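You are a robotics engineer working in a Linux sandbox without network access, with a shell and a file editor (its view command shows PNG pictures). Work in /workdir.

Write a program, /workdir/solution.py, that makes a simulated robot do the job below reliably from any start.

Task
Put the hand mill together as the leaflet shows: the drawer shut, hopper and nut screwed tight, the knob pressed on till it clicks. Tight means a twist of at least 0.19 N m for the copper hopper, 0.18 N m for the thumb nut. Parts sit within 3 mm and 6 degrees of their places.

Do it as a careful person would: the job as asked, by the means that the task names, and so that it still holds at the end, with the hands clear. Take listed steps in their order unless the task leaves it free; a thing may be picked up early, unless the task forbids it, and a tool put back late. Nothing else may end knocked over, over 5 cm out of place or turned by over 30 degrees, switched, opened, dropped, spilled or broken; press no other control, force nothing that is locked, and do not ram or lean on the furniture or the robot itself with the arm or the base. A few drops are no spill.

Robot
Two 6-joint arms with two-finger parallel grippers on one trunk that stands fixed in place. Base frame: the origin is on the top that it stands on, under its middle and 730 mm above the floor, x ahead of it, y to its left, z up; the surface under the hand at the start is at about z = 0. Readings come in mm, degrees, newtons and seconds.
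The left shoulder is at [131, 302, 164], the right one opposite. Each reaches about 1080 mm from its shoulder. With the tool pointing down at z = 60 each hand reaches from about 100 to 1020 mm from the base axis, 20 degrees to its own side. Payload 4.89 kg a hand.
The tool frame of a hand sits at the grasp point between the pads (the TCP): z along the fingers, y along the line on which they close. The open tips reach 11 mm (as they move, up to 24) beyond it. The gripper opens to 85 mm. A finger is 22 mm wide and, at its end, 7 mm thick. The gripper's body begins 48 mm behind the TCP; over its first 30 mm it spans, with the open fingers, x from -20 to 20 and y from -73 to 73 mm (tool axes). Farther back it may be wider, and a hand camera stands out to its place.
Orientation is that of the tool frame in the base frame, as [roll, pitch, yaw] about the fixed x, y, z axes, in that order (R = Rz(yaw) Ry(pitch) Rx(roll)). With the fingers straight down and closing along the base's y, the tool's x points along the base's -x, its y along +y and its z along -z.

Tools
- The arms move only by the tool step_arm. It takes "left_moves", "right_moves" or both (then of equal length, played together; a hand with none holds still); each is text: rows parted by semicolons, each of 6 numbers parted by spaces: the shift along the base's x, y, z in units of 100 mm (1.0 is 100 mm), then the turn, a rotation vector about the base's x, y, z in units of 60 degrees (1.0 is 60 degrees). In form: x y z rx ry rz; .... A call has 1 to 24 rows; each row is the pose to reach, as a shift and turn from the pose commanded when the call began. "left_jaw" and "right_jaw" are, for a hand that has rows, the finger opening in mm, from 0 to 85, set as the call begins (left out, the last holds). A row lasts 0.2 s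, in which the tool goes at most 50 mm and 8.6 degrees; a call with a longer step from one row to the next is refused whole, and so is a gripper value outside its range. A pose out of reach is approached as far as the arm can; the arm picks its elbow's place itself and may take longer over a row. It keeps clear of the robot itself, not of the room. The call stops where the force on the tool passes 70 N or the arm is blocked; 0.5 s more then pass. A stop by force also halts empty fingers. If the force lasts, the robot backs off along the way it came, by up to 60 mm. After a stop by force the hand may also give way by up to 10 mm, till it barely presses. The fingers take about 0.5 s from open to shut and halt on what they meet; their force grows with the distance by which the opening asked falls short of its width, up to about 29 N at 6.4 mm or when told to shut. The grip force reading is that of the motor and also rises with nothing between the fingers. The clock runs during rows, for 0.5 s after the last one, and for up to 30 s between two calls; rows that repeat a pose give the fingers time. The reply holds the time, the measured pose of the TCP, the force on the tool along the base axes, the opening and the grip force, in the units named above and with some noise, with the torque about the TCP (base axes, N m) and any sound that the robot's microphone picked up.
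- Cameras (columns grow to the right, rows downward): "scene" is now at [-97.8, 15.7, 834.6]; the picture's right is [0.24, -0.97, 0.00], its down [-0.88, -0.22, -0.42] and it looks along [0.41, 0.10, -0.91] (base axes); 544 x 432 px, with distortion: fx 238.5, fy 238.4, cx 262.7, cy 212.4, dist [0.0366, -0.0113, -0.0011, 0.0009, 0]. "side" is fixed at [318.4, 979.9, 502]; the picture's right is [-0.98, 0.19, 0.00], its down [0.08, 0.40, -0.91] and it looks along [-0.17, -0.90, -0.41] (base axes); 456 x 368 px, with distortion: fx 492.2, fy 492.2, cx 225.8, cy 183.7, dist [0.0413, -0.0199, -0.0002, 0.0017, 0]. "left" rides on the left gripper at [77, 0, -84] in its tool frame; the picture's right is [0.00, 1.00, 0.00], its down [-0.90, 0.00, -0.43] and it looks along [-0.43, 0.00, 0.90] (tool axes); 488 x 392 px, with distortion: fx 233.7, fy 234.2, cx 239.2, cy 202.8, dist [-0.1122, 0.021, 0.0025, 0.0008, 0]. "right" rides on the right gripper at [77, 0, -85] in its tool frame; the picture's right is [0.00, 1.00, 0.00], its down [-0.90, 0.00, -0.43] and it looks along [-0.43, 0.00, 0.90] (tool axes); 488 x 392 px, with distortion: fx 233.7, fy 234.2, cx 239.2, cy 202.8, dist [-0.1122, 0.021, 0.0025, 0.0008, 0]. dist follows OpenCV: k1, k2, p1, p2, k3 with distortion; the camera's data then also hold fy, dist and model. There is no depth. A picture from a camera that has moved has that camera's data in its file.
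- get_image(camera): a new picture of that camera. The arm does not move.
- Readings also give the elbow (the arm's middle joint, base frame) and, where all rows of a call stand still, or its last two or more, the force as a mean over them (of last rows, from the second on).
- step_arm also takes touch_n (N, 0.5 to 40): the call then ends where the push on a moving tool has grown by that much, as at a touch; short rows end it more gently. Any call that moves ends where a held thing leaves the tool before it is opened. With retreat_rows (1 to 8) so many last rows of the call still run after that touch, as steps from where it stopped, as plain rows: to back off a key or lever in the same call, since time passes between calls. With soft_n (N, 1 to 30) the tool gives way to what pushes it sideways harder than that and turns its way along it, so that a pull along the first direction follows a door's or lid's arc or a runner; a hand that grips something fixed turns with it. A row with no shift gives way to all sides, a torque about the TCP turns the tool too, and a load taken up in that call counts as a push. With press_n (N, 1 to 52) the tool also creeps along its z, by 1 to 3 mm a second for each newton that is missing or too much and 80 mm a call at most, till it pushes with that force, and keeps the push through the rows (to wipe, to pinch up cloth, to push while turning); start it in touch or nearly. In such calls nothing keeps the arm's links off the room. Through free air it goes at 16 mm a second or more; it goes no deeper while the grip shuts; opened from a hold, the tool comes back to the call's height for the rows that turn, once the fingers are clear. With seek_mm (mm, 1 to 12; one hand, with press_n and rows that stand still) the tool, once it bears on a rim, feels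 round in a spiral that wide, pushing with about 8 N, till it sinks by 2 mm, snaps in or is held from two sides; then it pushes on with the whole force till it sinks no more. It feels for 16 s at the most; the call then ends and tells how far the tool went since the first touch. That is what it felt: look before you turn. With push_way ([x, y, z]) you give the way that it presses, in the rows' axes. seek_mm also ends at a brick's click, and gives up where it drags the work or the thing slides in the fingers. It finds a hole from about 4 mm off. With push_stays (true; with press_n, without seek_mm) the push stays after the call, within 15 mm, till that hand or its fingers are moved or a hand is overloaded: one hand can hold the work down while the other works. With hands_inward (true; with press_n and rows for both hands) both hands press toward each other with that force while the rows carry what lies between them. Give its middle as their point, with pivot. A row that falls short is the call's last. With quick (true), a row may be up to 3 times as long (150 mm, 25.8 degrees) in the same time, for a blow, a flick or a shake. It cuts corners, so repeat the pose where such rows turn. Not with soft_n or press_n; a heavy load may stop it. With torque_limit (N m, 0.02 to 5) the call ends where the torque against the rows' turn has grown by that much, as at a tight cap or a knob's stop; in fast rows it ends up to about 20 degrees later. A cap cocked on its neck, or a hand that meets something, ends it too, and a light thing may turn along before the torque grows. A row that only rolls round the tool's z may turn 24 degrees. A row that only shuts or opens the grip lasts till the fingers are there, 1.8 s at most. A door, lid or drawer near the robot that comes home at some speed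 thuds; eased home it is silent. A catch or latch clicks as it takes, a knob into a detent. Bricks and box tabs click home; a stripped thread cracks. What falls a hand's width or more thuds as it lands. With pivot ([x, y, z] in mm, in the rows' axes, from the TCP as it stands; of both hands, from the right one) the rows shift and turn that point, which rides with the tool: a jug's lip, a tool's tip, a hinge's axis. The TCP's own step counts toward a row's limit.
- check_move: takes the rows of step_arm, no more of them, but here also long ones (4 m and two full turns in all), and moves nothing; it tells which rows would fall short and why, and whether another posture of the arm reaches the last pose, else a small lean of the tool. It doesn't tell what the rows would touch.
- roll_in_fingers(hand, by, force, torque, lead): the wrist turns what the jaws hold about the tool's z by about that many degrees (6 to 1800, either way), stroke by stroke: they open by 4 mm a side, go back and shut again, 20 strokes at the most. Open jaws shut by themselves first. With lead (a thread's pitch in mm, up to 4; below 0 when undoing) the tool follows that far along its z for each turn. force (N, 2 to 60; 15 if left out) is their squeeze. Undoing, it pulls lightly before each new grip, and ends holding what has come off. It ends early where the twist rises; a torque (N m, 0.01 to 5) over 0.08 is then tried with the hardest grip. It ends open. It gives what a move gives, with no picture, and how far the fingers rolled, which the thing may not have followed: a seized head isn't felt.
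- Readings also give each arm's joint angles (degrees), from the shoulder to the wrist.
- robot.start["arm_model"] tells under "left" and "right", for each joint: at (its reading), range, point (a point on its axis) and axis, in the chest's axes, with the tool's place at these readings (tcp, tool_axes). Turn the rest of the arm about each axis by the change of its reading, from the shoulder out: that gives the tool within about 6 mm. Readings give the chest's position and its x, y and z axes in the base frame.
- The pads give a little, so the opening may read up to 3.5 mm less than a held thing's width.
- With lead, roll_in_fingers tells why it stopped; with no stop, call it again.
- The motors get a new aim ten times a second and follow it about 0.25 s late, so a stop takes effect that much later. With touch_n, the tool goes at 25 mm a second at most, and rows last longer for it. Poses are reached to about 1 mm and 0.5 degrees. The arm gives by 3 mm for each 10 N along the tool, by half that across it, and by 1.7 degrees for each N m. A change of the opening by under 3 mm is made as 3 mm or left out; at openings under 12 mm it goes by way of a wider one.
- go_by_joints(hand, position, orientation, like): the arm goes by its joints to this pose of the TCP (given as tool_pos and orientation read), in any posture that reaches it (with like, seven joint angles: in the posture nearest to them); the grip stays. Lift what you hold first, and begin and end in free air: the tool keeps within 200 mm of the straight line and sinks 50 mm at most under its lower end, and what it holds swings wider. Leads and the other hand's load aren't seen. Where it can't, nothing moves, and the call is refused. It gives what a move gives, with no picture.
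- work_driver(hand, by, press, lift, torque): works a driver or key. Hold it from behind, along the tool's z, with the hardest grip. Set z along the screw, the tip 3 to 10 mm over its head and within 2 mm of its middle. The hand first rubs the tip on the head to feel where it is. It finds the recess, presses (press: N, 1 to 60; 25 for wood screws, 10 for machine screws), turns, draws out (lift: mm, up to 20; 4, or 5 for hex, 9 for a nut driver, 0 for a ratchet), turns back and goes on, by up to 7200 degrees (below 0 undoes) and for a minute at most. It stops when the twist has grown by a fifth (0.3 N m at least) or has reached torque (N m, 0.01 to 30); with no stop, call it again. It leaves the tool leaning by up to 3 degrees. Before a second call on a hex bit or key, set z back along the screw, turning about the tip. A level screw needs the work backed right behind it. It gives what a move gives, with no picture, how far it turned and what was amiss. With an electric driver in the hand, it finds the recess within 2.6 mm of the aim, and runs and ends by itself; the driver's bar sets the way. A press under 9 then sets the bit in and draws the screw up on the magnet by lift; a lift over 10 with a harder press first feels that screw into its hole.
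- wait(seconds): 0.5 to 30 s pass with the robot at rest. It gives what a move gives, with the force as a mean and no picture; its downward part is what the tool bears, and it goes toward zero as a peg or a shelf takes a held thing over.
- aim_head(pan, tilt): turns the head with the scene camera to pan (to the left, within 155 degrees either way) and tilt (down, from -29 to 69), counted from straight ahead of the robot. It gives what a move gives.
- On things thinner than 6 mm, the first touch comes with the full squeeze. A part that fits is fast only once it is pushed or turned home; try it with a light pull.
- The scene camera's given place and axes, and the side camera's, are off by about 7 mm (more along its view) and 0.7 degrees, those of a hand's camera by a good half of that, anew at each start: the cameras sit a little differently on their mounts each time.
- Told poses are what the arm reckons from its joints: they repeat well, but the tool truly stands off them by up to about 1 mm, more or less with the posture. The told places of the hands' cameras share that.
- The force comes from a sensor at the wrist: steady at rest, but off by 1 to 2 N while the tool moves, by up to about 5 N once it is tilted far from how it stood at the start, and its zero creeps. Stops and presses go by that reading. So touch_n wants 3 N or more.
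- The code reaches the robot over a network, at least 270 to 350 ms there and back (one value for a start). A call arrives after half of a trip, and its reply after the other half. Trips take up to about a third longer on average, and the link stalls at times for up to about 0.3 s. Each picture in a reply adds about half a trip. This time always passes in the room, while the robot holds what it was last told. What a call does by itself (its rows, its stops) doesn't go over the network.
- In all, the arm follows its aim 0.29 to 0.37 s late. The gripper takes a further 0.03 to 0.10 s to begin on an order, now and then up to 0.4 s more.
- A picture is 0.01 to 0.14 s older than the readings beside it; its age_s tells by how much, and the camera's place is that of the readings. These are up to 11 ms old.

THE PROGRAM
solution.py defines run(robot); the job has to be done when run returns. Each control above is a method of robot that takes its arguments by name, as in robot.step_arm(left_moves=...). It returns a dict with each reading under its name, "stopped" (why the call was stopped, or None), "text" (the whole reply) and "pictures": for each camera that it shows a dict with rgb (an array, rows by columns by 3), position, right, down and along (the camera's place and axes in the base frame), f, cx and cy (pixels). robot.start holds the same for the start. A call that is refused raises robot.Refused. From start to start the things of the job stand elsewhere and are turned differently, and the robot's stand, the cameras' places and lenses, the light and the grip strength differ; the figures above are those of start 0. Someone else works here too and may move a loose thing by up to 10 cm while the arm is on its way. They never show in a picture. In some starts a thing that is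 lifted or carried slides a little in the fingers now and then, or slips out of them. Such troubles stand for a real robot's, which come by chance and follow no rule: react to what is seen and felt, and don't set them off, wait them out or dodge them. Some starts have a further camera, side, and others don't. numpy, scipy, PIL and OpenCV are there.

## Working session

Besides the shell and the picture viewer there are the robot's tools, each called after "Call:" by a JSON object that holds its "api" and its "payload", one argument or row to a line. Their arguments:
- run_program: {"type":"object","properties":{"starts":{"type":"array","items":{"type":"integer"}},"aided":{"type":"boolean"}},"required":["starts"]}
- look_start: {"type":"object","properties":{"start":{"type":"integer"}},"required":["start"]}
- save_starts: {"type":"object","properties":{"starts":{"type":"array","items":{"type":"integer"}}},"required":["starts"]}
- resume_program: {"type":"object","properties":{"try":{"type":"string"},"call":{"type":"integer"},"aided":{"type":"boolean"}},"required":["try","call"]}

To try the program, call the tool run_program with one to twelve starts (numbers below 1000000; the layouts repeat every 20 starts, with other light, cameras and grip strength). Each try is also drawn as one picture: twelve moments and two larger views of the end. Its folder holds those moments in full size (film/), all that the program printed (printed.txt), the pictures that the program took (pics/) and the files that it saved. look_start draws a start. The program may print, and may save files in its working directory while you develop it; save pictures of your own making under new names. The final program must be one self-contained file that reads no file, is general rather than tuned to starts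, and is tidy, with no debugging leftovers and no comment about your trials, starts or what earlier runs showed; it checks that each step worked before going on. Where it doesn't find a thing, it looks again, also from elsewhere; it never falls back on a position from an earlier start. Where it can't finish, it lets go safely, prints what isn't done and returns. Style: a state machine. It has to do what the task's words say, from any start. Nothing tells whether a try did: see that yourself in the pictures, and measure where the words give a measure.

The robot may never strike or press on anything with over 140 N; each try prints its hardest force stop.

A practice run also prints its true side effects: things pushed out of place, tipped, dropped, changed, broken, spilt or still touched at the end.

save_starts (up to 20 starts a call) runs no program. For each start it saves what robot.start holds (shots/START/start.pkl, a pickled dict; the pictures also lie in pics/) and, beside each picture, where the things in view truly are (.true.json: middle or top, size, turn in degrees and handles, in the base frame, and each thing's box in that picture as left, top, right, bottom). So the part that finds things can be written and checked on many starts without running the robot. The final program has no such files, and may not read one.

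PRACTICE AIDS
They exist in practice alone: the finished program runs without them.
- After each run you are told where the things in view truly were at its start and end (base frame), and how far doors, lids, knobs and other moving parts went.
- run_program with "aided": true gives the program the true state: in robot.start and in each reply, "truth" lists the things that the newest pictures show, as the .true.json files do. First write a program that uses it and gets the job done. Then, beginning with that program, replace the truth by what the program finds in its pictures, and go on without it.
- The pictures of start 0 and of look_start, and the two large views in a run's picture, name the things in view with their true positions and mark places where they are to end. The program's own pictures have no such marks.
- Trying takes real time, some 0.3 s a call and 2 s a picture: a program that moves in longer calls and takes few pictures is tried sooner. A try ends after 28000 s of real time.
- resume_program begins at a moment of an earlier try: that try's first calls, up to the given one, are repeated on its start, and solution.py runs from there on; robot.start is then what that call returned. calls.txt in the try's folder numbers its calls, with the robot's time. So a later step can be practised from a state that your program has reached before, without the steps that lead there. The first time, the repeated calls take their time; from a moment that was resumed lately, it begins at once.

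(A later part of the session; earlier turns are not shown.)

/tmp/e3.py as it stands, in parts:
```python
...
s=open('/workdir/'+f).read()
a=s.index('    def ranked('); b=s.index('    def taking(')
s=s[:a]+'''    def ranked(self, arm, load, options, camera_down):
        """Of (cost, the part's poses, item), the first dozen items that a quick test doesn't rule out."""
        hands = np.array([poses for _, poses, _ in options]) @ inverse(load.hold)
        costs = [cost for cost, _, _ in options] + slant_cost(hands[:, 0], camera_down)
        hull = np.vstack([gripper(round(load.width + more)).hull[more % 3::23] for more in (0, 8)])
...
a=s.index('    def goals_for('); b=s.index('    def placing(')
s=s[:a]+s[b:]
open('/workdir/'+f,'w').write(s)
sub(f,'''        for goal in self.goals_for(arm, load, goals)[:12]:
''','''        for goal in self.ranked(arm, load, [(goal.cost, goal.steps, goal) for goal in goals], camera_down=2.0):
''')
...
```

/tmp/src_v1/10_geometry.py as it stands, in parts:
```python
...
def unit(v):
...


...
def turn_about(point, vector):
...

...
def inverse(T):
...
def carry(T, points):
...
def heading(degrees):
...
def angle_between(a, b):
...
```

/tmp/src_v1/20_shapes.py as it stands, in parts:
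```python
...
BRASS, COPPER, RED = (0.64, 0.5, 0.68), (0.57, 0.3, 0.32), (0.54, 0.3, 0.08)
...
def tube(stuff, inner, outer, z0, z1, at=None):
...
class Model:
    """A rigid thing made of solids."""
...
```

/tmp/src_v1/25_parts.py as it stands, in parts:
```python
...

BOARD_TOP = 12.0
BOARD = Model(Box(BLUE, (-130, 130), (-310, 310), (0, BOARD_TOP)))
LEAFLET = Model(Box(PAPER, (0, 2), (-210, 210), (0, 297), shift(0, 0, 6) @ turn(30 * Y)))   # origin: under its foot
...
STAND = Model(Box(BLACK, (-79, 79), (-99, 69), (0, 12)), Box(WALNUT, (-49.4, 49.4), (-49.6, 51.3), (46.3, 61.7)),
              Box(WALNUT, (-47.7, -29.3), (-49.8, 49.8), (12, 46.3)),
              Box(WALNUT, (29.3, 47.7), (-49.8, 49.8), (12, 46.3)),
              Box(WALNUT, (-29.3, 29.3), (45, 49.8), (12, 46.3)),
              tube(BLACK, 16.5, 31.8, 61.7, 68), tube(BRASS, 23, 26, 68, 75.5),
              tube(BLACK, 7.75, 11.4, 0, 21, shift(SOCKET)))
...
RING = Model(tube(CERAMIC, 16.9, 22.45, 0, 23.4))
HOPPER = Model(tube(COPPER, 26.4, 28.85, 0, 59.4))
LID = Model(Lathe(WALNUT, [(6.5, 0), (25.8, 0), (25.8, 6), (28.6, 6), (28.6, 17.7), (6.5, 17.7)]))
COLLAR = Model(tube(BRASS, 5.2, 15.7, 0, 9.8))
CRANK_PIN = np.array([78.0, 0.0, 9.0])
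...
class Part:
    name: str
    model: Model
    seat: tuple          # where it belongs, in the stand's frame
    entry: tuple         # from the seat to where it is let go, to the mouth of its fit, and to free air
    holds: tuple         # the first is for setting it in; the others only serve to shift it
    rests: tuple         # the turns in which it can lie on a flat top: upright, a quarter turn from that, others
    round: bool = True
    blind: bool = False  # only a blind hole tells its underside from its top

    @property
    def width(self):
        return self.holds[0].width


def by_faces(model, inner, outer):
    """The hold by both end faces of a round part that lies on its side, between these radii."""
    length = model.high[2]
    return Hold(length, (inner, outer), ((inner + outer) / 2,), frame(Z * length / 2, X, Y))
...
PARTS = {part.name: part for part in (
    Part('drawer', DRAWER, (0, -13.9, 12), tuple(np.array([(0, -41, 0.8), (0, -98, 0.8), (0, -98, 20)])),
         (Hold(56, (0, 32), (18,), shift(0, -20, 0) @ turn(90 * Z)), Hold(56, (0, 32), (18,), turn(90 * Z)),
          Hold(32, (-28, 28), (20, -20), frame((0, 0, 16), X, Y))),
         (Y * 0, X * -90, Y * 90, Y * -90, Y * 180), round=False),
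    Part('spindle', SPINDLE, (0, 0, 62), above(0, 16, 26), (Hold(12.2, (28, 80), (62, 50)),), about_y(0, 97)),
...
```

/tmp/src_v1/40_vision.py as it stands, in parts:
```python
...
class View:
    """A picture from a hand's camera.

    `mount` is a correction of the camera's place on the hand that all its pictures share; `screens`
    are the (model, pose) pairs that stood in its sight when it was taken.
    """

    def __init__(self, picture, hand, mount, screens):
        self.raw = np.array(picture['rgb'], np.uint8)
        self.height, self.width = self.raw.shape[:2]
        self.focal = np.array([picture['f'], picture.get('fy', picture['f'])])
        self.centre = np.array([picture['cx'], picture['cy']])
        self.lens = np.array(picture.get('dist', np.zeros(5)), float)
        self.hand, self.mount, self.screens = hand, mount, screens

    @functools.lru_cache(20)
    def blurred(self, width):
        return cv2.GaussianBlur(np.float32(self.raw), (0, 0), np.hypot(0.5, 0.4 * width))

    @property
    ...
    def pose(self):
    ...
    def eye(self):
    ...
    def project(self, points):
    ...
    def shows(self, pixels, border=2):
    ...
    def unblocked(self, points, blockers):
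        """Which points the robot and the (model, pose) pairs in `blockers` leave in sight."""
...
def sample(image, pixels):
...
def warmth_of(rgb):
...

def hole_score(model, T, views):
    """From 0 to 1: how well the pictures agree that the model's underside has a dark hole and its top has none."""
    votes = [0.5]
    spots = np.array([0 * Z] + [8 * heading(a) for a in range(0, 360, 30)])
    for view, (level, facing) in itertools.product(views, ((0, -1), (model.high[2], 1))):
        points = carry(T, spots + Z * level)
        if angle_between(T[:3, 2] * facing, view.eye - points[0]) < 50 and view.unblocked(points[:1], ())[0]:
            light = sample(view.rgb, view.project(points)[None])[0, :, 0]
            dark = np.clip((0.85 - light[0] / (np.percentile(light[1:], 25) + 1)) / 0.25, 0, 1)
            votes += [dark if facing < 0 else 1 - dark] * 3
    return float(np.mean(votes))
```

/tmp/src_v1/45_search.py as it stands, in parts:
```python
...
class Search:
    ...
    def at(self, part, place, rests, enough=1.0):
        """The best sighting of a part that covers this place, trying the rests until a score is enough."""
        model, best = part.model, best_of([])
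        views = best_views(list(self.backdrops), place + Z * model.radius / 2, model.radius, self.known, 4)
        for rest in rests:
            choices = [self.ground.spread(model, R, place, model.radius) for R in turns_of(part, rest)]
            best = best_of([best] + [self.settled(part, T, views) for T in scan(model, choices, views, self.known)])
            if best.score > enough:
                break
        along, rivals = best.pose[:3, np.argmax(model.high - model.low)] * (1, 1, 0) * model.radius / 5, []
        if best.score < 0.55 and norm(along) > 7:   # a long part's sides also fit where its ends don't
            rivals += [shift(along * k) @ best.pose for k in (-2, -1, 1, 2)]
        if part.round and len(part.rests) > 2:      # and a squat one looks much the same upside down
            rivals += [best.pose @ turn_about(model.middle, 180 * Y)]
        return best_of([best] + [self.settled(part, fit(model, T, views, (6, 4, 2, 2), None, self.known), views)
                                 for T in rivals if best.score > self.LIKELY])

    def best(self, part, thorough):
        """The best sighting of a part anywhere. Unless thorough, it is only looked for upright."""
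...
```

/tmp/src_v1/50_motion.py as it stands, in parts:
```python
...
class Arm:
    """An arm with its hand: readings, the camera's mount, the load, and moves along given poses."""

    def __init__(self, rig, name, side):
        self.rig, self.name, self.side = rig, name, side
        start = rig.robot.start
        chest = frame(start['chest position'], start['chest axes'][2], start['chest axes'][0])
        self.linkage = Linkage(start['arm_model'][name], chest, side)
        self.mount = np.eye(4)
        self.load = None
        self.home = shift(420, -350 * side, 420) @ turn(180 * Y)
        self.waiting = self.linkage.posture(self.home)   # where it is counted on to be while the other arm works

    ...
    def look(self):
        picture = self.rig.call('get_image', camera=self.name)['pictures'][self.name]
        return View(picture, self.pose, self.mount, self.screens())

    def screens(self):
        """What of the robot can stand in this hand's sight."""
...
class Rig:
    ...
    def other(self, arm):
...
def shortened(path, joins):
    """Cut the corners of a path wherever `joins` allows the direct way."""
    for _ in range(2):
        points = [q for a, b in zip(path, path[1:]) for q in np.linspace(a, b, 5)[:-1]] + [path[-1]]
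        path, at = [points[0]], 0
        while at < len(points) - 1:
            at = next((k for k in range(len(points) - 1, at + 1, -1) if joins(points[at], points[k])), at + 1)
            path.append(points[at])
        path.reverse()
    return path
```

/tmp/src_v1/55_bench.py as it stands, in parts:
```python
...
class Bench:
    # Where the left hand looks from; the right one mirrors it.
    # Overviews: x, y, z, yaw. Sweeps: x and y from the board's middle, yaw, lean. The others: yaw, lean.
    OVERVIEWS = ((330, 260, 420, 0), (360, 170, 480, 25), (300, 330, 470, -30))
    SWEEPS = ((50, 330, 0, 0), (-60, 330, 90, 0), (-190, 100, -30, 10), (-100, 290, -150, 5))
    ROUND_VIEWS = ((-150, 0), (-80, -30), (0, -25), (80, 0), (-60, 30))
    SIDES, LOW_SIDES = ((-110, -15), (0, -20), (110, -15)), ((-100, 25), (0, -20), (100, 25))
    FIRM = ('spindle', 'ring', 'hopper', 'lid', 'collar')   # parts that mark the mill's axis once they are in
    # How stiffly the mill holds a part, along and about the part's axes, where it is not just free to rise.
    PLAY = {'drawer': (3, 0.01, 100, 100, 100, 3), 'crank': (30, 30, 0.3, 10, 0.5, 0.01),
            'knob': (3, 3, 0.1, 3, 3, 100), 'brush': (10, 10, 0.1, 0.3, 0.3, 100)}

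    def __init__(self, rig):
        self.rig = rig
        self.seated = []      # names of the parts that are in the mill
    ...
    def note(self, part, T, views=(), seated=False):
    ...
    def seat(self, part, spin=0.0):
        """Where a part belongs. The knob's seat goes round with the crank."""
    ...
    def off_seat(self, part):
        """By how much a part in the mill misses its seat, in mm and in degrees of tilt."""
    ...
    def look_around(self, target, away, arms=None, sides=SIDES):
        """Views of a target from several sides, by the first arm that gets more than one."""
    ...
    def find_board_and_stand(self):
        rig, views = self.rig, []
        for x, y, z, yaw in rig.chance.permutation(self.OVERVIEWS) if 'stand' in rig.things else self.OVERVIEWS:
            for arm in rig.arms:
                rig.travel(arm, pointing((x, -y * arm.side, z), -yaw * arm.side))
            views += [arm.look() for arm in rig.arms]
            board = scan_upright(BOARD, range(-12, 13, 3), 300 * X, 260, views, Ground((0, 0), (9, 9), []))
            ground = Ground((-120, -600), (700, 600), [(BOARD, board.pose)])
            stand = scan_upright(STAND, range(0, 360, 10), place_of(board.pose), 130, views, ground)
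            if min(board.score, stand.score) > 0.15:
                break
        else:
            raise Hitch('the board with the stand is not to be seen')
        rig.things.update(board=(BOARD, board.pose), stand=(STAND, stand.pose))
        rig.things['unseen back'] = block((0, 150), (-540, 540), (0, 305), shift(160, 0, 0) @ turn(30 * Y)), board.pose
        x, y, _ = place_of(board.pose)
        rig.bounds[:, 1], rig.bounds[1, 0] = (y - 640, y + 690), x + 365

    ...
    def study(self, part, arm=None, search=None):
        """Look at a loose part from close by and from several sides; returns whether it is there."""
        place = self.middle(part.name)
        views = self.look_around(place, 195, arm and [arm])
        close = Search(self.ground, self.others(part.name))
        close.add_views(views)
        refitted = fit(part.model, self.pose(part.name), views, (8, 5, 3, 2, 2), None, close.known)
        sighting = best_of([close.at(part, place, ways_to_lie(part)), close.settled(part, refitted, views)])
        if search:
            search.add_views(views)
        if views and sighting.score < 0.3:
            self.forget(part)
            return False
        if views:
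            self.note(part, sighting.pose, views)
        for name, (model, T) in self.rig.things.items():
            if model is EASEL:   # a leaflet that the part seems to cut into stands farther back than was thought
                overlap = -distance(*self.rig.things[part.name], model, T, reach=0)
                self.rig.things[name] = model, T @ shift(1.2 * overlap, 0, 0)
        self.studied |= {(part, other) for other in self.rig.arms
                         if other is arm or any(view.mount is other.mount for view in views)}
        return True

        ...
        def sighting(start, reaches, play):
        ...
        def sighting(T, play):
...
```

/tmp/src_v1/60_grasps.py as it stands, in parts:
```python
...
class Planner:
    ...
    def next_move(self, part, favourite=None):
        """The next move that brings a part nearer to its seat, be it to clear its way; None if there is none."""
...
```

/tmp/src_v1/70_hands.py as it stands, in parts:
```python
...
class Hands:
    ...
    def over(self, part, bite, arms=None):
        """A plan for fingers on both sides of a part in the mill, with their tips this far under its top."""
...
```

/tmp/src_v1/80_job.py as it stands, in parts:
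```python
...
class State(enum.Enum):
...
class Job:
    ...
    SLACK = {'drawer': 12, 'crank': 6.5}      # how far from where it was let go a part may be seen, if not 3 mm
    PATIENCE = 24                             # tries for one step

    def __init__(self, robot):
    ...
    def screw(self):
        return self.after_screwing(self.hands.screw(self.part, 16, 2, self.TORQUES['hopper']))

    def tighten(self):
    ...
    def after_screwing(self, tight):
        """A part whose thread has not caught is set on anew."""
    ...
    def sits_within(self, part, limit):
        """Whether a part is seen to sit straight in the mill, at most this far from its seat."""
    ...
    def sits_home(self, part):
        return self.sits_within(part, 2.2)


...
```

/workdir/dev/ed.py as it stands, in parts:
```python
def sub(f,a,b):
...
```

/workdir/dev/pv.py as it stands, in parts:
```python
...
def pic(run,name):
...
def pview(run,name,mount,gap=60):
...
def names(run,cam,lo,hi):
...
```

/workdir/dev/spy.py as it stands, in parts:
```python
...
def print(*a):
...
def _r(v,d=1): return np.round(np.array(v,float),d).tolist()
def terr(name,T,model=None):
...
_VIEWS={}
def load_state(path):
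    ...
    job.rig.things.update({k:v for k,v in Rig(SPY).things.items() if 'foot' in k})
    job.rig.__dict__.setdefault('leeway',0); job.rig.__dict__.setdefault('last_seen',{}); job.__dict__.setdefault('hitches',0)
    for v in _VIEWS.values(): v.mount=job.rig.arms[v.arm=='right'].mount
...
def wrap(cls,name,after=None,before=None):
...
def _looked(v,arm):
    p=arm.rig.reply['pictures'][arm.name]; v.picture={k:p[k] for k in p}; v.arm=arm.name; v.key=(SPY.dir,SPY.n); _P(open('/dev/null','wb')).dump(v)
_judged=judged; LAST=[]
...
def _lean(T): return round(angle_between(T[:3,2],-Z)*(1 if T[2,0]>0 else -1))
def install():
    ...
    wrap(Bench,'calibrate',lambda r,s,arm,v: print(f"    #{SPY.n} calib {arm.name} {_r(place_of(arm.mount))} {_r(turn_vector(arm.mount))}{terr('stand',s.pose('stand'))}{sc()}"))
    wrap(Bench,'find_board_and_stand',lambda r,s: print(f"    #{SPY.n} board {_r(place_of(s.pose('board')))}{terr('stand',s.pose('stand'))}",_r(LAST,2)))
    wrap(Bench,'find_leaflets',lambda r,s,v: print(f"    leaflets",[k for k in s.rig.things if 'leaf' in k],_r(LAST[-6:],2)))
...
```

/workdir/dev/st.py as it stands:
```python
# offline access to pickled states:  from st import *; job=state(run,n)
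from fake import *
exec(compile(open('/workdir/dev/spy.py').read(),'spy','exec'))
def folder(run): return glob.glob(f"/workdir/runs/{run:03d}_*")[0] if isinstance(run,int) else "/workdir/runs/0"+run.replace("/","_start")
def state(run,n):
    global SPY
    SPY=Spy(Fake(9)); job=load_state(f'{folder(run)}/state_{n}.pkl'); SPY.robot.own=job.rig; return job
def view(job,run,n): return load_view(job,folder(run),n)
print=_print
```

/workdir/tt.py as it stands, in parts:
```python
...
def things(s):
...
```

```bash
cd /workdir/dev; export OMP_NUM_THREADS=1 OPENBLAS_NUM_THREADS=1; python3 - <<'E'
from ed import sub
# ---- white balance
sub('src/40_vision.py','''    `mount` is a correction of the camera's place on the hand that all its pictures share; `screens`
    are the (model, pose) pairs that stood in its sight when it was taken.
    """

    def __init__(self, picture, hand, mount, screens):
        self.raw = np.array(picture['rgb'], np.uint8)
''','''    `mount` is a correction of the camera's place on the hand that all its pictures share; `screens`
    are the (model, pose) pairs that stood in its sight when it was taken; `cast` is by how much its
    colours are too warm, which is taken out of all but white.
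    """

    def __init__(self, picture, hand, mount, screens, cast=0.0):
        curves = [np.interp(range(256), (0, 210, 255), (0, 210 * gain, 255)) for gain in (1 - cast, 1, 1 + cast)]
        self.raw = cv2.LUT(np.array(picture['rgb'], np.uint8), np.uint8(np.rint(np.dstack(curves))))
''')
sub('src/50_motion.py',"        self.mount = np.eye(4)\n","        self.mount, self.cast = np.eye(4), 0.0\n")
sub('src/50_motion.py',"return View(picture, self.pose, self.mount, self.screens())","return View(picture, self.pose, self.mount, self.screens(), self.cast)")
sub('src/50_motion.py',"readings, the camera's mount, the load,","readings, the camera's mount and colour cast, the load,")
sub('src/40_vision.py','''def hole_score(''','''def colour_cast(board, view):
    """By how much the board at this pose looks warmer than it is, where it is neither dark nor glaring."""
    spots = carry(board, [(x, y, BOARD_TOP) for x in range(-120, 121, 10) for y in range(-300, 301, 10)])
    pixels = view.project(spots)
    rgb = sample(view.rgb, pixels[None])[0]
    lit = view.shows(pixels) & view.unblocked(spots, ()) & (rgb.min(1) > 60) & (rgb.max(1) < 248)
    return float(np.clip(np.median(warmth_of(rgb[lit])) - BOARD_WARMTH, -0.11, 0.11)) if lit.sum() > 150 else 0.0


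def hole_score(''')
sub('src/25_parts.py',"BOARD_TOP = 12.0\n","BOARD_TOP, BOARD_WARMTH = 12.0, -0.05\n")
sub('src/55_bench.py','''        rig.things.update(board=(BOARD, board.pose), stand=(STAND, stand.pose))
''','''        rig.things.update(board=(BOARD, board.pose), stand=(STAND, stand.pose))
        for arm, view in zip(rig.arms, views[-2:]):
            arm.cast += colour_cast(board.pose, view)
''')
# ---- ribs
sub('src/40_vision.py','''    return float(np.mean(votes))
''','''    return float(np.mean(votes))


def rib_score(model, T, views, blockers):
    """From 0 to 1: how well the pictures agree that the hopper's wall is ribbed near its top rather than its foot."""
    angles, votes = np.arange(0, 360, 2), [0.5] * 20
    outward = np.array([heading(angle) for angle in angles])

    def ripple(view, level):
        """All round the wall, how plainly ribs show at this level; nan where it is out of sight."""
        points = carry(T, outward * model.high[0] + Z * (level + np.linspace(-6, 6, 9))[:, None, None])
        pixels, facing = view.project(points), (unit(view.eye - points[4]) @ T[:3, :3] * outward).sum(1) > 0.25
        seen = facing & view.shows(pixels).all(0) & view.unblocked(points[4], blockers)
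        light = np.log(sample(view.rgb, pixels)[..., 0] + 20).mean(0)
        waves = (light - ndimage.gaussian_filter1d(light, 2, mode='wrap')) * np.exp(1j * RIBS * np.radians(angles))
        return np.where(ndimage.minimum_filter1d(seen, 9, mode='wrap'),
                        abs(ndimage.gaussian_filter1d(waves, 4, mode='wrap')), np.nan)

    for view in views:
        more = ripple(view, RIB_LEVEL) - ripple(view, model.high[2] - RIB_LEVEL)
        votes += list(more[np.isfinite(more)] > 0)
    return float(np.mean(votes))
''')
sub('src/25_parts.py',"HOPPER = Model(tube(COPPER, 26.4, 28.85, 0, 59.4))\n","HOPPER = Model(tube(COPPER, 26.4, 28.85, 0, 59.4))\nRIBS, RIB_LEVEL = 38, 46.0   # how many ribs stand round the hopper, and at which height\n")
sub('src/25_parts.py','''    blind: bool = False  # only a blind hole tells its underside from its top

    @property
    def width(self):
        return self.holds[0].width
''','''    blind: bool = False  # only a blind hole tells its underside from its top

    @property
    def width(self):
        return self.holds[0].width

    def flipped(self, T):
        """The pose in which it lies at the same place with its ends swapped."""
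        return T @ turn_about(self.model.middle, 180 * Y)
''')
sub('src/45_search.py',"rivals += [best.pose @ turn_about(model.middle, 180 * Y)]","rivals += [part.flipped(best.pose)]")
sub('src/55_bench.py','''        if views:
            self.note(part, sighting.pose, views)
''','''        if part.name == 'hopper':   # only its ribs tell its ends apart; if they don't show, it lies as was thought
            as_thought = sighting.pose[:3, 2] @ self.pose(part.name)[:3, 2]
            if rib_score(part.model, sighting.pose, views, close.known) + 0.15 * as_thought < 0.5:
                sighting.pose = part.flipped(sighting.pose)
        if views:
            self.note(part, sighting.pose, views)
''')
sub('src/80_job.py','''        return self.after_screwing(self.hands.screw(self.part, 16, 2, self.TORQUES['hopper']))
''','''        """A hopper that lies on its seat and yet spins freely is upside down, and has to come out again."""
        part = self.part
        off, tilt = self.bench.off_seat(part)
        if tilt > 90:
            return State.TAKE
        tight = self.hands.screw(part, 16, 2, self.TORQUES['hopper'])
        if not tight and off < self.HOME:
            print('The hopper is upside down and is turned over.')
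            self.bench.note(part, part.flipped(self.bench.seat(part)), seated=True)
            return State.TAKE
        return self.after_screwing(tight)
''')
sub('src/80_job.py',"return self.sits_within(part, 2.2)","return self.sits_within(part, self.HOME)")
sub('src/80_job.py',"    PATIENCE = 24 ","    HOME = 2.2                                # how far from its seat a part may be seen when it is home\n    PATIENCE = 24 ")
# ---- sides
sub('src/55_bench.py',"SIDES, LOW_SIDES =","SIDES, STEEP_SIDES =")
sub('src/80_job.py','''        for _ in range(2):
            views = bench.look_around(place, 210, [arm, self.rig.other(arm)], bench.LOW_SIDES)
''','''        for sides in (bench.STEEP_SIDES, bench.SIDES):
            views = bench.look_around(place, 210, [arm, self.rig.other(arm)], sides)
''')
sub('dev/spy.py',"v.picture={k:p[k] for k in p};","v.picture={k:p[k] for k in p}; v.picture['rgb']=v.raw;")
sub('dev/spy.py',"    job.rig.__dict__.setdefault('leeway',0);","    [a.__dict__.setdefault('cast',0) for a in job.rig.arms]; job.rig.__dict__.setdefault('leeway',0);")
sub('dev/spy.py',"{terr('stand',s.pose('stand'))}\",_r(LAST,2)))","{terr('stand',s.pose('stand'))}\",_r(LAST,2),'cast',_r([a.cast for a in s.rig.arms],3)))")
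E
grep -n "LOW_SIDES" -r ../src . --include=*.py | grep -v src_v1; sed -n 140,280p ../src/50_motion.py
```

```text
        self.chance = np.random.default_rng(0)
        self.heard = []
        self.last_seen = {}   # per part, where it was last known to be

    def call(self, control, **arguments):
        try:
            self.reply = getattr(self.robot, control)(**arguments)
        except self.robot.Refused as refusal:
            raise Hitch(f'{control} was refused: {refusal}')
        self.readings.update(self.reply)
        self.heard += [line for line in self.reply['text'].splitlines() if line.startswith('heard')]
        return self.reply

    @contextlib.contextmanager
    def supposing(self, **changes):
        """Reckon for a while with things placed otherwise; None leaves a thing out."""
        real = self.things
        self.things = {name: placed for name, placed in {**real, **changes}.items() if placed}
        try:
            yield
        finally:
            self.things = real

    def other(self, arm):
        return self.arms[arm is self.arms[0]]

    def nearer_first(self, place):
        return sorted(self.arms, key=lambda arm: place[1] * arm.side)

    def employ(self, arm):
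        """Have the other arm wait where it is counted on to be."""
        other = self.other(arm)
        if abs(other.posture - other.waiting).max() > 5:
            self.travel(other, other.linkage.poses(other.waiting)[0])

    def arm_room(self, arm, postures, partner=None, whole=True, load=None):
        """For each posture, by how much the arm stays outside all margins.

        `partner` is the other arm's posture. Unless `whole`, hand and load are left to closer checks.
        """
        links, other, load = arm.linkage, self.other(arm), load or arm.load
        balls, poses = links.balls(postures)
        others = other.linkage.balls(other.posture if partner is None else partner)[0]
        room = np.minimum(links.own_room(balls), links.mutual_room(balls, others, whole)) + self.leeway * (not whole)
        moving = (links.owner >= 2) & ((links.owner < 8) | whole)
        balls, radii = balls[:, moving], links.radii[moving]
        if whole and load:
            hull = load.part.model.hull
            points = carry_all(poses, carry(load.hold, hull[::len(hull) // 40 + 1]))
            balls = np.hstack([balls, points, points - self.SAG * Z])
            radii = np.r_[radii, np.full(2 * points.shape[1], 4.0)]
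        gaps = np.minimum(balls - self.bounds[0], self.bounds[1] - balls).min(-1)
        for model, T in self.things.values():
            gaps = np.minimum(gaps, model.gap_within(carry(inverse(T), balls), 100))
        return np.minimum(room, (gaps - radii).min(1) - self.MARGIN)

    def route(self, arm, goal, caution=0.0):
        """Postures from the present one to the goal, between which the joints can move evenly."""
        links, ends = arm.linkage, np.array([arm.posture, goal])
        rooms = np.minimum(self.arm_room(arm, ends), caution) - 2

        def advance(a, b):
            """The last free posture on the way from a to b. Only near the ends may it have as little room as they."""
            line = between(a, b, 1.0)
            least = [np.interp(np.linalg.norm((line - end) * JOINT_WEIGHTS, axis=1), (4, 20), (room, caution - 2))
                     for end, room in zip(ends, rooms)]
            free = self.arm_room(arm, line) >= np.minimum(*least)
            free &= (abs(line[:, 4] - 90) < 72) & (line[:, 2] > 12)
            return b if free.all() else line[max(free.argmin() - 3, 0)]

        def grow(tree, aim):
            """Trees are lists of branches, each of which runs from the root to a tip."""
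            branch = min(tree, key=lambda branch: norm((branch[-1] - aim) * JOINT_WEIGHTS))
            tree.append(branch + [advance(branch[-1], aim)])
            return tree[-1]

        if rooms[1] < -4:
            return None
        raised = [links.posture(shift(0, 0, up) @ T) for up in (60, 130, 220) for T in links.poses(ends)]
        aims = [goal] + [q for q in raised if q is not None]
        trees = [[[end]] for end in ends]
        for attempt in range(400):
            aim = aims[attempt] if attempt < len(aims) else np.clip(
                aims[self.chance.integers(len(aims))] + self.chance.normal(size=6) * 16 / JOINT_WEIGHTS,
                links.limits[:, 0] + 5, links.limits[:, 1] - 5)
            side = attempt // 2 % 2 if attempt >= len(aims) else max(attempt - 1, 0) % 2
            first = grow(trees[side], aim)
            second = grow(trees[1 - side], first[-1])
            if second[-1] is first[-1]:
                path = first + second[-2::-1]
                return shortened(path[::-1] if side else path, lambda a, b: advance(a, b) is b)
        return None

    def gets_to(self, arm, T, jaw=None):
        """Take the hand through free air to a pose; returns False if there is no way.

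        Where the robot shies from itself, the hand goes back a little, and a way with wider margins is tried.
        """
        goal = arm.linkage.posture(T)
        for caution in () if goal is None else (0, 15, 35):
            path = self.route(arm, goal, caution)
            if path is None:
                break
            poses = [arm.pose] + paced(arm.linkage, path, 30 if arm.load else 38) + [T]
            stop = arm.follow(poses[1:], jaw)
            if stop is None:
                return True
            reached = np.argmin([apart(pose, arm.pose)[0] + 5 * apart(pose, arm.pose)[1] for pose in poses])
            for pose in poses[max(reached - 2, 0):reached + 1][::-1]:
                arm.line(pose)
            if stop != OUT_OF_REACH:
                raise Hitch(f'the {arm.name} arm was stopped on its way: {stop}')
        return False

    def travel(self, arm, T, jaw=None):
        if not self.gets_to(arm, T, jaw):
            raise Hitch(f'the {arm.name} arm finds no way')


def paced(linkage, path, pace):
    """The hand's poses along a path of postures, a row apart."""
    poses = linkage.poses(np.vstack([between(a, b, 0.2) for a, b in zip(path, path[1:])]))
    turns = Rotation.from_matrix(poses[1:, :3, :3] @ poses[:-1, :3, :3].transpose(0, 2, 1)).magnitude()
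    steps = np.maximum(np.linalg.norm(np.diff(poses[:, :3, 3], axis=0), axis=1) / pace, np.degrees(turns) / 6.5)
    return list(poses[np.searchsorted(np.cumsum(steps), np.linspace(0, steps.sum(), int(steps.sum()) + 2)[1:-1])])


def between(a, b, step):
    return np.linspace(a, b, int(abs((b - a) * JOINT_WEIGHTS).max() / step) + 2)


def shortened(path, joins):
    """Cut the corners of a path wherever `joins` allows the direct way."""
    for _ in range(2):
        points = [q for a, b in zip(path, path[1:]) for q in np.linspace(a, b, 5)[:-1]] + [path[-1]]
        path, at = [points[0]], 0
        while at < len(points) - 1:
            at = next((k for k in range(len(points) - 1, at + 1, -1) if joins(points[at], points[k])), at + 1)
            path.append(points[at])
        path.reverse()
    return path
```

```bash
cd /workdir/dev; export OMP_NUM_THREADS=1 OPENBLAS_NUM_THREADS=1; cat > t61.py <<'E'
# can an upside-down hopper be got out of the mill / off the table and turned over?
from st import *
import re,os,st
def nums(f,k): return sorted(int(re.findall(r'\d+',os.path.basename(x))[0]) for x in glob.glob(f+f'/{k}_[0-9]*.pkl'))
H=PARTS['hopper']
for run in sys.argv[1:]:
    d=folder(run); log=open(d+'/log.txt').read(); n=int(re.search(r'\[SCREW hopper\] #(\d+)',log).group(1)); n0=int(re.search(r'\[TAKE hopper\] #(\d+)',log).group(1))
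    for where,k in (('mill',n),('table',n0)):
        job=state(run,k); b=job.bench; t=time.time(); row=[]
        b.note(H,H.flipped(b.seat(H) if where=='mill' else b.pose('hopper')),seated=where=='mill')
        for _ in range(4):
            tk=job.planner.next_move(H)
            if tk is None: row.append(None); break
            row.append((tk.load.part.name,tk.arm.name,st._lean(tk.pose),'z%.0f'%tk.pose[2,3],'->',round(angle_between(tk.goal.path[0][:3,2],Z)),st._lean(tk.goal.path[0]@inverse(tk.load.hold))))
            if not tk.aside: break
            b.note(tk.load.part,tk.goal.path[0])
        print(run,where,k,'%.0fs'%(time.time()-t),*row,flush=True)
    st._VIEWS.clear()
E
python3 t61.py 50/62 50/60 50/66 50/85 50/57 47/37
```

```text
50/62 mill 209 9s ('hopper', 'right', -50, 'z104', '->', 90, 40) ('hopper', 'left', -40, 'z46', '->', 0, 50)
50/62 table 180 1s ('hopper', 'left', -50, 'z36', '->', 90, 40) ('hopper', 'left', -42, 'z46', '->', 0, 50)
50/60 mill 220 17s ('hopper', 'left', -50, 'z104', '->', 90, 40) ('hopper', 'left', -42, 'z49', '->', 0, 50)
50/60 table 192 2s ('hopper', 'left', -50, 'z36', '->', 90, 40) ('hopper', 'right', -30, 'z47', '->', 0, 60)
50/66 mill 189 8s ('hopper', 'left', -50, 'z104', '->', 90, 40) ('hopper', 'left', -33, 'z47', '->', 0, 60)
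50/66 table 160 1s ('hopper', 'left', -50, 'z36', '->', 90, 40) ('hopper', 'left', -33, 'z47', '->', 0, 60)
50/85 mill 249 8s ('hopper', 'right', -50, 'z104', '->', 90, 40) ('hopper', 'left', -40, 'z46', '->', 0, 50)
50/85 table 220 1s ('hopper', 'left', -50, 'z36', '->', 90, 40) ('hopper', 'left', -33, 'z53', '->', 0, 60)
50/57 mill 223 13s ('hopper', 'right', -50, 'z104', '->', 90, 40) ('hopper', 'left', -42, 'z49', '->', 0, 50)
50/57 table 195 1s ('hopper', 'left', -50, 'z36', '->', 90, 40) ('hopper', 'left', -33, 'z47', '->', 0, 60)
47/37 mill 213 13s ('hopper', 'right', -50, 'z104', '->', 90, 40) ('hopper', 'left', -42, 'z49', '->', 0, 50)
47/37 table 187 1s ('hopper', 'left', -40, 'z37', '->', 90, 50) ('hopper', 'left', -33, 'z47', '->', 0, 60)
```

```bash
cd /workdir; cat > dev/flip.py <<'E'
# ---- practice harness: has the hopper set in upside down once, to try the recovery ----
_ribs=rib_score; FOOL=[]
def rib_score(*a):
    r=_ribs(*a); print('    ribs %.2f'%r,'(fooled)'*(FOOL==[1])); return 1-r if FOOL==[1] else r
def _fool(job):
    if job.part is PARTS['hopper'] and not FOOL:
        FOOL.append(1); job.bench.note(job.part,job.part.flipped(job.bench.pose('hopper')))
wrap(Job,'take',None,_fool)
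wrap(Job,'screw',None,lambda job: FOOL.append(2))
E
EXTRA=dev/flip.py ./go
cd dev; export OMP_NUM_THREADS=1 OPENBLAS_NUM_THREADS=1; cat dry.py | head -30; python3 - <<'E'
from pv import *
for run in ('55/108','55/118','47/39','55/101'):
    W=pickle.load(open('/tmp/wb.pkl','rb'))
    for c in ('left','right'):
        v=pview(run,names(run,c,1,8)[0],np.eye(4),85); k=colour_cast(W[run][0],v); w=View(pic(run,v.name),v.hand,v.mount,v.screens,k)
        print(run,c,'%.3f -> %.3f'%(k,colour_cast(W[run][0],w)),w.raw.shape,w.raw.dtype, (v.raw==pic(run,v.name)['rgb']).all())
E
```

```text
from fake import *
SC={}
for f in sorted(glob.glob('/workdir/dev/scenes*.pkl')): SC.update(pickle.load(open(f,'rb')))
def scene(s):
    job=Job(Fake(9)); rig,b=job.rig,job.bench; d=SC[s]
    for a in rig.arms: put(a,a.home)
    rig.things.update(board=(BOARD,d['board']),stand=(STAND,d['stand']))
    for k,T in enumerate(d['leaflets']): rig.things[f'leaflet {k}']=(EASEL,T)
    x,y,_=place_of(d['board']); rig.bounds[:,1],rig.bounds[1,0]=(y-640,y+690),x+365
    b.map_ground()
    for n,p in PARTS.items(): b.note(p,d[n])
    return job
def lean(T): return round(angle_between(T[:3,2],-Z)*(1 if T[2,0]>0 else -1))
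def dry(s):
    job=scene(s); rig,b,pl,h=job.rig,job.bench,job.planner,job.hands; row=[]
    def begin(plan,gap,*parts):
        st=plan(None); row.append('[%s]'%(st and st.arm.name[0])); raise Hitch('x')
    h.begin=begin
    def attempt(f,*a):
        try: f(*a)
        except Hitch: pass
    for n,p in PARTS.items():
        t0=time.time(); fav=pl.direction_to_hold() if n=='crank' else None
        if n=='crank': row.append('dir %s'%(fav and round(wrapped(fav+bearing(b.pose('stand')[:3,0])))))
        for k in range(5):
            tk=pl.next_move(p,fav)
            while tk is None and rig.leeway<16: rig.leeway+=4; row.append('LEEWAY'); tk=pl.next_move(p,fav)
            if tk is None: row.append(n+' FAILED'); b.note(p,b.seat(p),seated=True); break
            q=tk.load.part; b.forget(q)
            goal,clear=pl.placing(tk.arm,tk.load,tk.aside or pl.seat_goals(q,fav))
55/108 left 0.081 -> 0.003 (392, 488, 3) uint8 True
55/108 right 0.008 -> 0.001 (392, 488, 3) uint8 True
55/118 left 0.070 -> 0.004 (392, 488, 3) uint8 True
55/118 right 0.012 -> 0.002 (392, 488, 3) uint8 True
47/39 left -0.077 -> -0.025 (392, 488, 3) uint8 True
47/39 right 0.027 -> 0.002 (392, 488, 3) uint8 True
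55/101 left 0.002 -> 0.002 (392, 488, 3) uint8 True
55/101 right 0.015 -> 0.003 (392, 488, 3) uint8 True
```

Call:
{"api": "run_program", "payload": {
  "starts": [106,108,118,107,39,17],
  "aided": true
}}

```text
start 106: the program ran to its end; ended at 1717 s after 662 calls; force stops 0; side effects: none; picture: runs/058_start106/film.png
truly, at the start (base frame, mm): hand mill stand middle [350.0, 50.0, 50.0], turned -90.0 degrees; spice drawer middle [302.0, 200.0, 30.0], turned -90.0 degrees; cone spindle middle [435.0, 353.0, 67.0], turned 124.0 degrees; grinding ring middle [297.0, 303.0, 24.0], turned -161.0 degrees; hopper lid middle [458.0, -123.0, 21.0], turned -114.0 degrees; setting collar middle [366.0, -252.0, 17.0], turned -35.0 degrees; mill crank middle [345.0, -123.0, 23.0], turned -90.0 degrees; mill brush middle [290.0, -218.0, 51.0], turned -90.0 degrees; copper hopper middle [423.0, 266.0, 42.0], turned -130.0 degrees; thumb nut middle [518.0, -222.0, 9.0], turned -129.0 degrees; crank knob middle [206.0, -58.0, 16.0], turned 91.0 degrees; lunch jar leaflet middle [627.0, 270.0, 133.0], turned -90.0 degrees; hand mill leaflet middle [627.0, -170.0, 133.0], turned -90.0 degrees; blue board middle [350.0, 50.0, 6.0], turned -90.0 degrees
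truly, at the end (base frame, mm): hand mill stand middle [350.0, 51.0, 50.0], turned -90.0 degrees; spice drawer middle [346.0, 51.0, 42.0], turned -90.0 degrees; cone spindle middle [364.0, 51.0, 129.0], turned -5.0 degrees; grinding ring middle [365.0, 51.0, 92.0], turned 179.0 degrees; hopper lid middle [364.0, 51.0, 143.0], turned -92.0 degrees; setting collar middle [364.0, 52.0, 158.0], turned -80.0 degrees; mill crank middle [365.0, 13.0, 174.0], turned -90.0 degrees; mill brush middle [334.0, -15.0, 63.0], turned 153.0 degrees; copper hopper middle [365.0, 51.0, 110.0], turned -121.0 degrees; thumb nut middle [364.0, 51.0, 181.0], turned 168.0 degrees; crank knob middle [365.0, -27.0, 189.0], turned 173.0 degrees; lunch jar leaflet middle [627.0, 270.0, 133.0], turned -90.0 degrees; hand mill leaflet middle [627.0, -170.0, 133.0], turned -90.0 degrees
Hitch: the hopper slipped out of the fingers
Hitch: no seat is felt under the hopper
The hopper is upside down and is turned over.
END #662 t 1717 cpu 110

start 108: the program ran to its end; ended at 1690 s after 626 calls; force stops 0; side effects: none; picture: runs/058_start108/film.png
truly, at the start (base frame, mm): hand mill stand middle [281.0, 8.0, 50.0], turned -15.0 degrees; spice drawer middle [253.0, 161.0, 30.0], turned -92.0 degrees; cone spindle middle [282.0, 245.0, 67.0], turned -83.0 degrees; grinding ring middle [264.0, 310.0, 24.0], turned 62.0 degrees; hopper lid middle [278.0, -145.0, 21.0], turned 14.0 degrees; setting collar middle [157.0, -151.0, 15.0], turned 122.0 degrees; mill crank middle [418.0, 2.0, 23.0], turned -100.0 degrees; mill brush middle [228.0, -257.0, 51.0], turned -92.0 degrees; copper hopper middle [360.0, 172.0, 42.0], turned -72.0 degrees; thumb nut middle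 [212.0, -123.0, 21.0], turned -92.0 degrees; crank knob middle [188.0, -248.0, 28.0], turned -81.0 degrees; lunch jar leaflet middle [577.0, 220.0, 133.0], turned -90.0 degrees; hand mill leaflet middle [556.0, -276.0, 133.0], turned -88.0 degrees
truly, at the end (base frame, mm): hand mill stand middle [281.0, 9.0, 50.0], turned -15.0 degrees; spice drawer middle [280.0, 6.0, 42.0], turned -15.0 degrees; cone spindle middle [284.0, 23.0, 129.0], turned 160.0 degrees; grinding ring middle [285.0, 23.0, 92.0], turned 44.0 degrees; hopper lid middle [284.0, 23.0, 143.0], turned 18.0 degrees; setting collar middle [284.0, 23.0, 158.0], turned -90.0 degrees; mill crank middle [321.0, 13.0, 174.0], turned -15.0 degrees; mill brush middle [341.0, -23.0, 63.0], turned -137.0 degrees; copper hopper middle [285.0, 23.0, 110.0], turned 96.0 degrees; thumb nut middle [284.0, 23.0, 181.0], turned 156.0 degrees; crank knob middle [359.0, 3.0, 188.0], turned 88.0 degrees; hand mill leaflet middle [556.0, -276.0, 133.0], turned -88.0 degrees; lunch jar leaflet middle [577.0, 220.0, 133.0], turned -90.0 degrees
Hitch: the drawer slipped out of the fingers
The hopper is upside down and is turned over.
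END #626 t 1690 cpu 121

start 118: the program ran to its end; ended at 1725 s after 656 calls; force stops 0; side effects: none; picture: runs/058_start118/film.png
truly, at the start (base frame, mm): hand mill stand middle [300.0, -100.0, 50.0], turned -90.0 degrees; spice drawer middle [252.0, 50.0, 30.0], turned -90.0 degrees; cone spindle middle [399.0, 208.0, 67.0], turned -70.0 degrees; grinding ring middle [272.0, 174.0, 24.0], turned -80.0 degrees; hopper lid middle [437.0, -303.0, 19.0], turned -79.0 degrees; setting collar middle [438.0, -374.0, 13.0], turned 30.0 degrees; mill crank middle [295.0, -273.0, 23.0], turned -90.0 degrees; mill brush middle [240.0, -368.0, 51.0], turned -90.0 degrees; copper hopper middle [389.0, 107.0, 42.0], turned 177.0 degrees; thumb nut middle [159.0, -338.0, 15.0], turned -101.0 degrees; crank knob middle [187.0, -260.0, 28.0], turned 65.0 degrees; lunch jar leaflet middle [577.0, 120.0, 133.0], turned -90.0 degrees; hand mill leaflet middle [578.0, -336.0, 133.0], turned -90.0 degrees; blue board middle [300.0, -100.0, 6.0], turned -90.0 degrees
truly, at the end (base frame, mm): hand mill stand middle [304.0, -101.0, 50.0], turned -89.0 degrees; spice drawer middle [301.0, -101.0, 42.0], turned -89.0 degrees; cone spindle middle [319.0, -100.0, 129.0], turned 87.0 degrees; grinding ring middle [319.0, -101.0, 92.0], turned -98.0 degrees; hopper lid middle [319.0, -101.0, 143.0], turned -43.0 degrees; setting collar middle [319.0, -100.0, 158.0], turned -127.0 degrees; mill crank middle [321.0, -138.0, 174.0], turned -88.0 degrees; mill brush middle [290.0, -168.0, 63.0], turned 166.0 degrees; copper hopper middle [319.0, -101.0, 110.0], turned 59.0 degrees; thumb nut middle [319.0, -100.0, 181.0], turned 94.0 degrees;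 crank knob middle [322.0, -178.0, 188.0], turned 8.0 degrees; hand mill leaflet middle [578.0, -336.0, 133.0], turned -90.0 degrees; lunch jar leaflet middle [577.0, 120.0, 133.0], turned -90.0 degrees
The hopper is upside down and is turned over.
Hitch: no hand can take the nut
END #656 t 1725 cpu 136

start 107: the program ran to its end; ended at 1631 s after 606 calls; force stops 0; side effects: none; picture: runs/058_start107/film.png
truly, at the start (base frame, mm): hand mill stand middle [250.0, 53.0, 50.0], turned -91.0 degrees; spice drawer middle [219.0, 221.0, 30.0], turned 86.0 degrees; cone spindle middle [170.0, 350.0, 67.0], turned 54.0 degrees; grinding ring middle [271.0, 309.0, 24.0], turned -8.0 degrees; hopper lid middle [315.0, -104.0, 21.0], turned -167.0 degrees; setting collar middle [111.0, -128.0, 14.0], turned 62.0 degrees; mill crank middle [241.0, -120.0, 23.0], turned -91.0 degrees; mill brush middle [185.0, -213.0, 51.0], turned -91.0 degrees; copper hopper middle [337.0, 234.0, 42.0], turned -97.0 degrees; thumb nut middle [115.0, -242.0, 21.0], turned 139.0 degrees; crank knob middle [131.0, 62.0, 28.0], turned 24.0 degrees; lunch jar leaflet middle [527.0, 270.0, 133.0], turned -90.0 degrees; hand mill leaflet middle [514.0, -189.0, 133.0], turned -86.0 degrees
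truly, at the end (base frame, mm): hand mill stand middle [253.0, 53.0, 50.0], turned -91.0 degrees; spice drawer middle [250.0, 52.0, 42.0], turned -91.0 degrees; cone spindle middle [268.0, 54.0, 129.0], turned 173.0 degrees; grinding ring middle [268.0, 52.0, 92.0], turned -20.0 degrees; hopper lid middle [268.0, 53.0, 143.0], turned -141.0 degrees; setting collar middle [268.0, 54.0, 158.0], turned -135.0 degrees; mill crank middle [267.0, 16.0, 174.0], turned -91.0 degrees; mill brush middle [237.0, -13.0, 63.0], turned 142.0 degrees; copper hopper middle [268.0, 53.0, 110.0], turned -4.0 degrees; thumb nut middle [268.0, 54.0, 181.0], turned -115.0 degrees; crank knob middle [266.0, -24.0, 189.0], turned 67.0 degrees; lunch jar leaflet middle [527.0, 270.0, 133.0], turned -90.0 degrees; hand mill leaflet middle [514.0, -189.0, 133.0], turned -86.0 degrees
The hopper is upside down and is turned over.
END #606 t 1630 cpu 137

start 39: the program ran to its end; ended at 1926 s after 717 calls; force stops 0; side effects: none; picture: runs/058_start39/film.png
truly, at the start (base frame, mm): hand mill stand middle [395.0, 3.0, 50.0], turned -177.0 degrees; spice drawer middle [302.0, 150.0, 30.0], turned -90.0 degrees; cone spindle middle [223.0, -94.0, 67.0], turned -28.0 degrees; grinding ring middle [347.0, 244.0, 24.0], turned 119.0 degrees; hopper lid middle [425.0, -150.0, 21.0], turned -90.0 degrees; setting collar middle [471.0, -235.0, 17.0], turned -175.0 degrees; mill crank middle [308.0, -161.0, 23.0], turned 99.0 degrees; mill brush middle [290.0, -268.0, 51.0], turned -90.0 degrees; copper hopper middle [458.0, 146.0, 42.0], turned -26.0 degrees; thumb nut middle [243.0, -150.0, 21.0], turned -169.0 degrees; crank knob middle [247.0, -229.0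, 28.0], turned -163.0 degrees; hand mill leaflet middle [614.0, -237.0, 133.0], turned -89.0 degrees; lunch jar leaflet middle [627.0, 220.0, 133.0], turned -90.0 degrees; blue board middle [350.0, 0.0, 6.0], turned -90.0 degrees
truly, at the end (base frame, mm): hand mill stand middle [395.0, 3.0, 50.0], turned -177.0 degrees; spice drawer middle [395.0, 6.0, 42.0], turned -177.0 degrees; cone spindle middle [397.0, -12.0, 129.0], turned 86.0 degrees; grinding ring middle [396.0, -12.0, 92.0], turned 107.0 degrees; hopper lid middle [396.0, -12.0, 143.0], turned -66.0 degrees; setting collar middle [397.0, -12.0, 158.0], turned -73.0 degrees; mill crank middle [359.0, -13.0, 174.0], turned -178.0 degrees; mill brush middle [329.0, 14.0, 63.0], turned 75.0 degrees; copper hopper middle [396.0, -12.0, 110.0], turned -119.0 degrees; thumb nut middle [397.0, -12.0, 181.0], turned -18.0 degrees; crank knob middle [319.0, -14.0, 189.0], turned -177.0 degrees; hand mill leaflet middle [614.0, -237.0, 133.0], turned -89.0 degrees; lunch jar leaflet middle [627.0, 220.0, 133.0], turned -90.0 degrees
Hitch: the spindle slipped out of the fingers
The hopper is upside down and is turned over.
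Hitch: the crank slipped out of the fingers
Hitch: the nut slipped out of the fingers
END #717 t 1926 cpu 124

start 17: the program ran to its end; ended at 1796 s after 673 calls; force stops 0; side effects: none; picture: runs/058_start17/film.png
truly, at the start (base frame, mm): hand mill stand middle [389.0, -30.0, 50.0], turned -7.0 degrees; spice drawer middle [303.0, 139.0, 30.0], turned -92.0 degrees; cone spindle middle [220.0, -69.0, 67.0], turned 8.0 degrees; grinding ring middle [242.0, 20.0, 24.0], turned 27.0 degrees; hopper lid middle [415.0, -165.0, 21.0], turned -92.0 degrees; setting collar middle [324.0, -295.0, 17.0], turned 100.0 degrees; mill crank middle [334.0, -185.0, 23.0], turned -92.0 degrees; mill brush middle [275.0, -278.0, 51.0], turned -92.0 degrees; copper hopper middle [404.0, 112.0, 42.0], turned -4.0 degrees; thumb nut middle [462.0, -248.0, 21.0], turned 95.0 degrees; crank knob middle [263.0, -234.0, 28.0], turned 9.0 degrees; lunch jar leaflet middle [627.0, 220.0, 133.0], turned -90.0 degrees; hand mill leaflet middle [607.0, -224.0, 133.0], turned -89.0 degrees; blue board middle [346.0, -13.0, 6.0], turned -92.0 degrees
truly, at the end (base frame, mm): hand mill stand middle [388.0, -29.0, 50.0], turned -8.0 degrees; spice drawer middle [387.0, -32.0, 42.0], turned -8.0 degrees; cone spindle middle [389.0, -14.0, 129.0], turned -103.0 degrees; grinding ring middle [390.0, -14.0, 92.0], turned 22.0 degrees; hopper lid middle [390.0, -14.0, 143.0], turned -80.0 degrees; setting collar middle [389.0, -14.0, 158.0], turned 112.0 degrees; mill crank middle [427.0, -19.0, 174.0], turned -8.0 degrees; mill brush middle [451.0, -53.0, 63.0], turned -116.0 degrees; copper hopper middle [390.0, -14.0, 110.0], turned 131.0 degrees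; thumb nut middle [389.0, -14.0, 181.0], turned 29.0 degrees; crank knob middle [466.0, -25.0, 189.0], turned 34.0 degrees; hand mill leaflet middle [607.0, -224.0, 133.0], turned -89.0 degrees; lunch jar leaflet middle [627.0, 220.0, 133.0], turned -90.0 degrees
The hopper is upside down and is turned over.
Hitch: the fingers did not close on the collar
Hitch: the collar slipped out of the fingers
END #673 t 1796 cpu 120
```

```bash
cd /workdir; for s in 106 108 118 107 39 17; do echo "== $s $(grep -o 'cast.*' runs/058_start$s/log.txt)"; grep -E "ribs" runs/058_start$s/log.txt | tr -s ' \n' ' '; echo; grep -E "note hopper.*tilt" runs/058_start$s/log.txt | tail -1 | cut -c1-130; done
```

```text
== 106 cast [-0.021, 0.012]
 ribs 0.75 (fooled) ribs 0.06 (fooled) ribs 0.95 (fooled) ribs 0.11 (fooled) ribs 0.06 
    #659 note hopper [364.7, 51.4, 109.8] seated off 0.1 err [-0.3, 0.4, -0.2] tilt 0/0 sc 0.37 0.34 0.37
== 108 cast [0.081, 0.008]
 ribs 0.78 (fooled) ribs 0.08 (fooled) ribs 0.91 
    #624 note hopper [284.1, 23.0, 109.8] seated off 0.1 err [-0.9, 0.0, -0.2] tilt 0/0 sc 0.45 0.43 0.45
== 118 cast [0.07, 0.012]
 ribs 0.87 (fooled) ribs 0.93 (fooled) ribs 0.07 
    #653 note hopper [319.2, -100.9, 109.8] seated off 0.1 err [0.2, 0.1, -0.2] tilt 0/0 sc 0.55 0.53 0.54
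== 107 cast [0.058, 0.012]
 ribs 0.57 (fooled) ribs 0.94 (fooled) ribs 0.07 
    #603 note hopper [268.0, 52.3, 109.8] seated off 0.1 err [-0.0, -0.7, -0.2] tilt 0/0 sc 0.48 0.46 0.48
== 39 cast [-0.077, 0.027]
 ribs 0.56 (fooled) ribs 0.13 (fooled) ribs 0.06 
    #715 note hopper [396.3, -12.0, 109.7] seated off 0.1 err [0.3, 0.0, -0.3] tilt 0/0 sc 0.52 0.52 0.52
== 17 cast [0.027, 0.013]
 ribs 0.63 (fooled) ribs 0.11 (fooled) ribs 0.08 
    #671 note hopper [389.1, -14.2, 109.8] seated off 0.1 err [-0.9, -0.2, -0.2] tilt 0/0 sc 0.60 0.58 0.60
```

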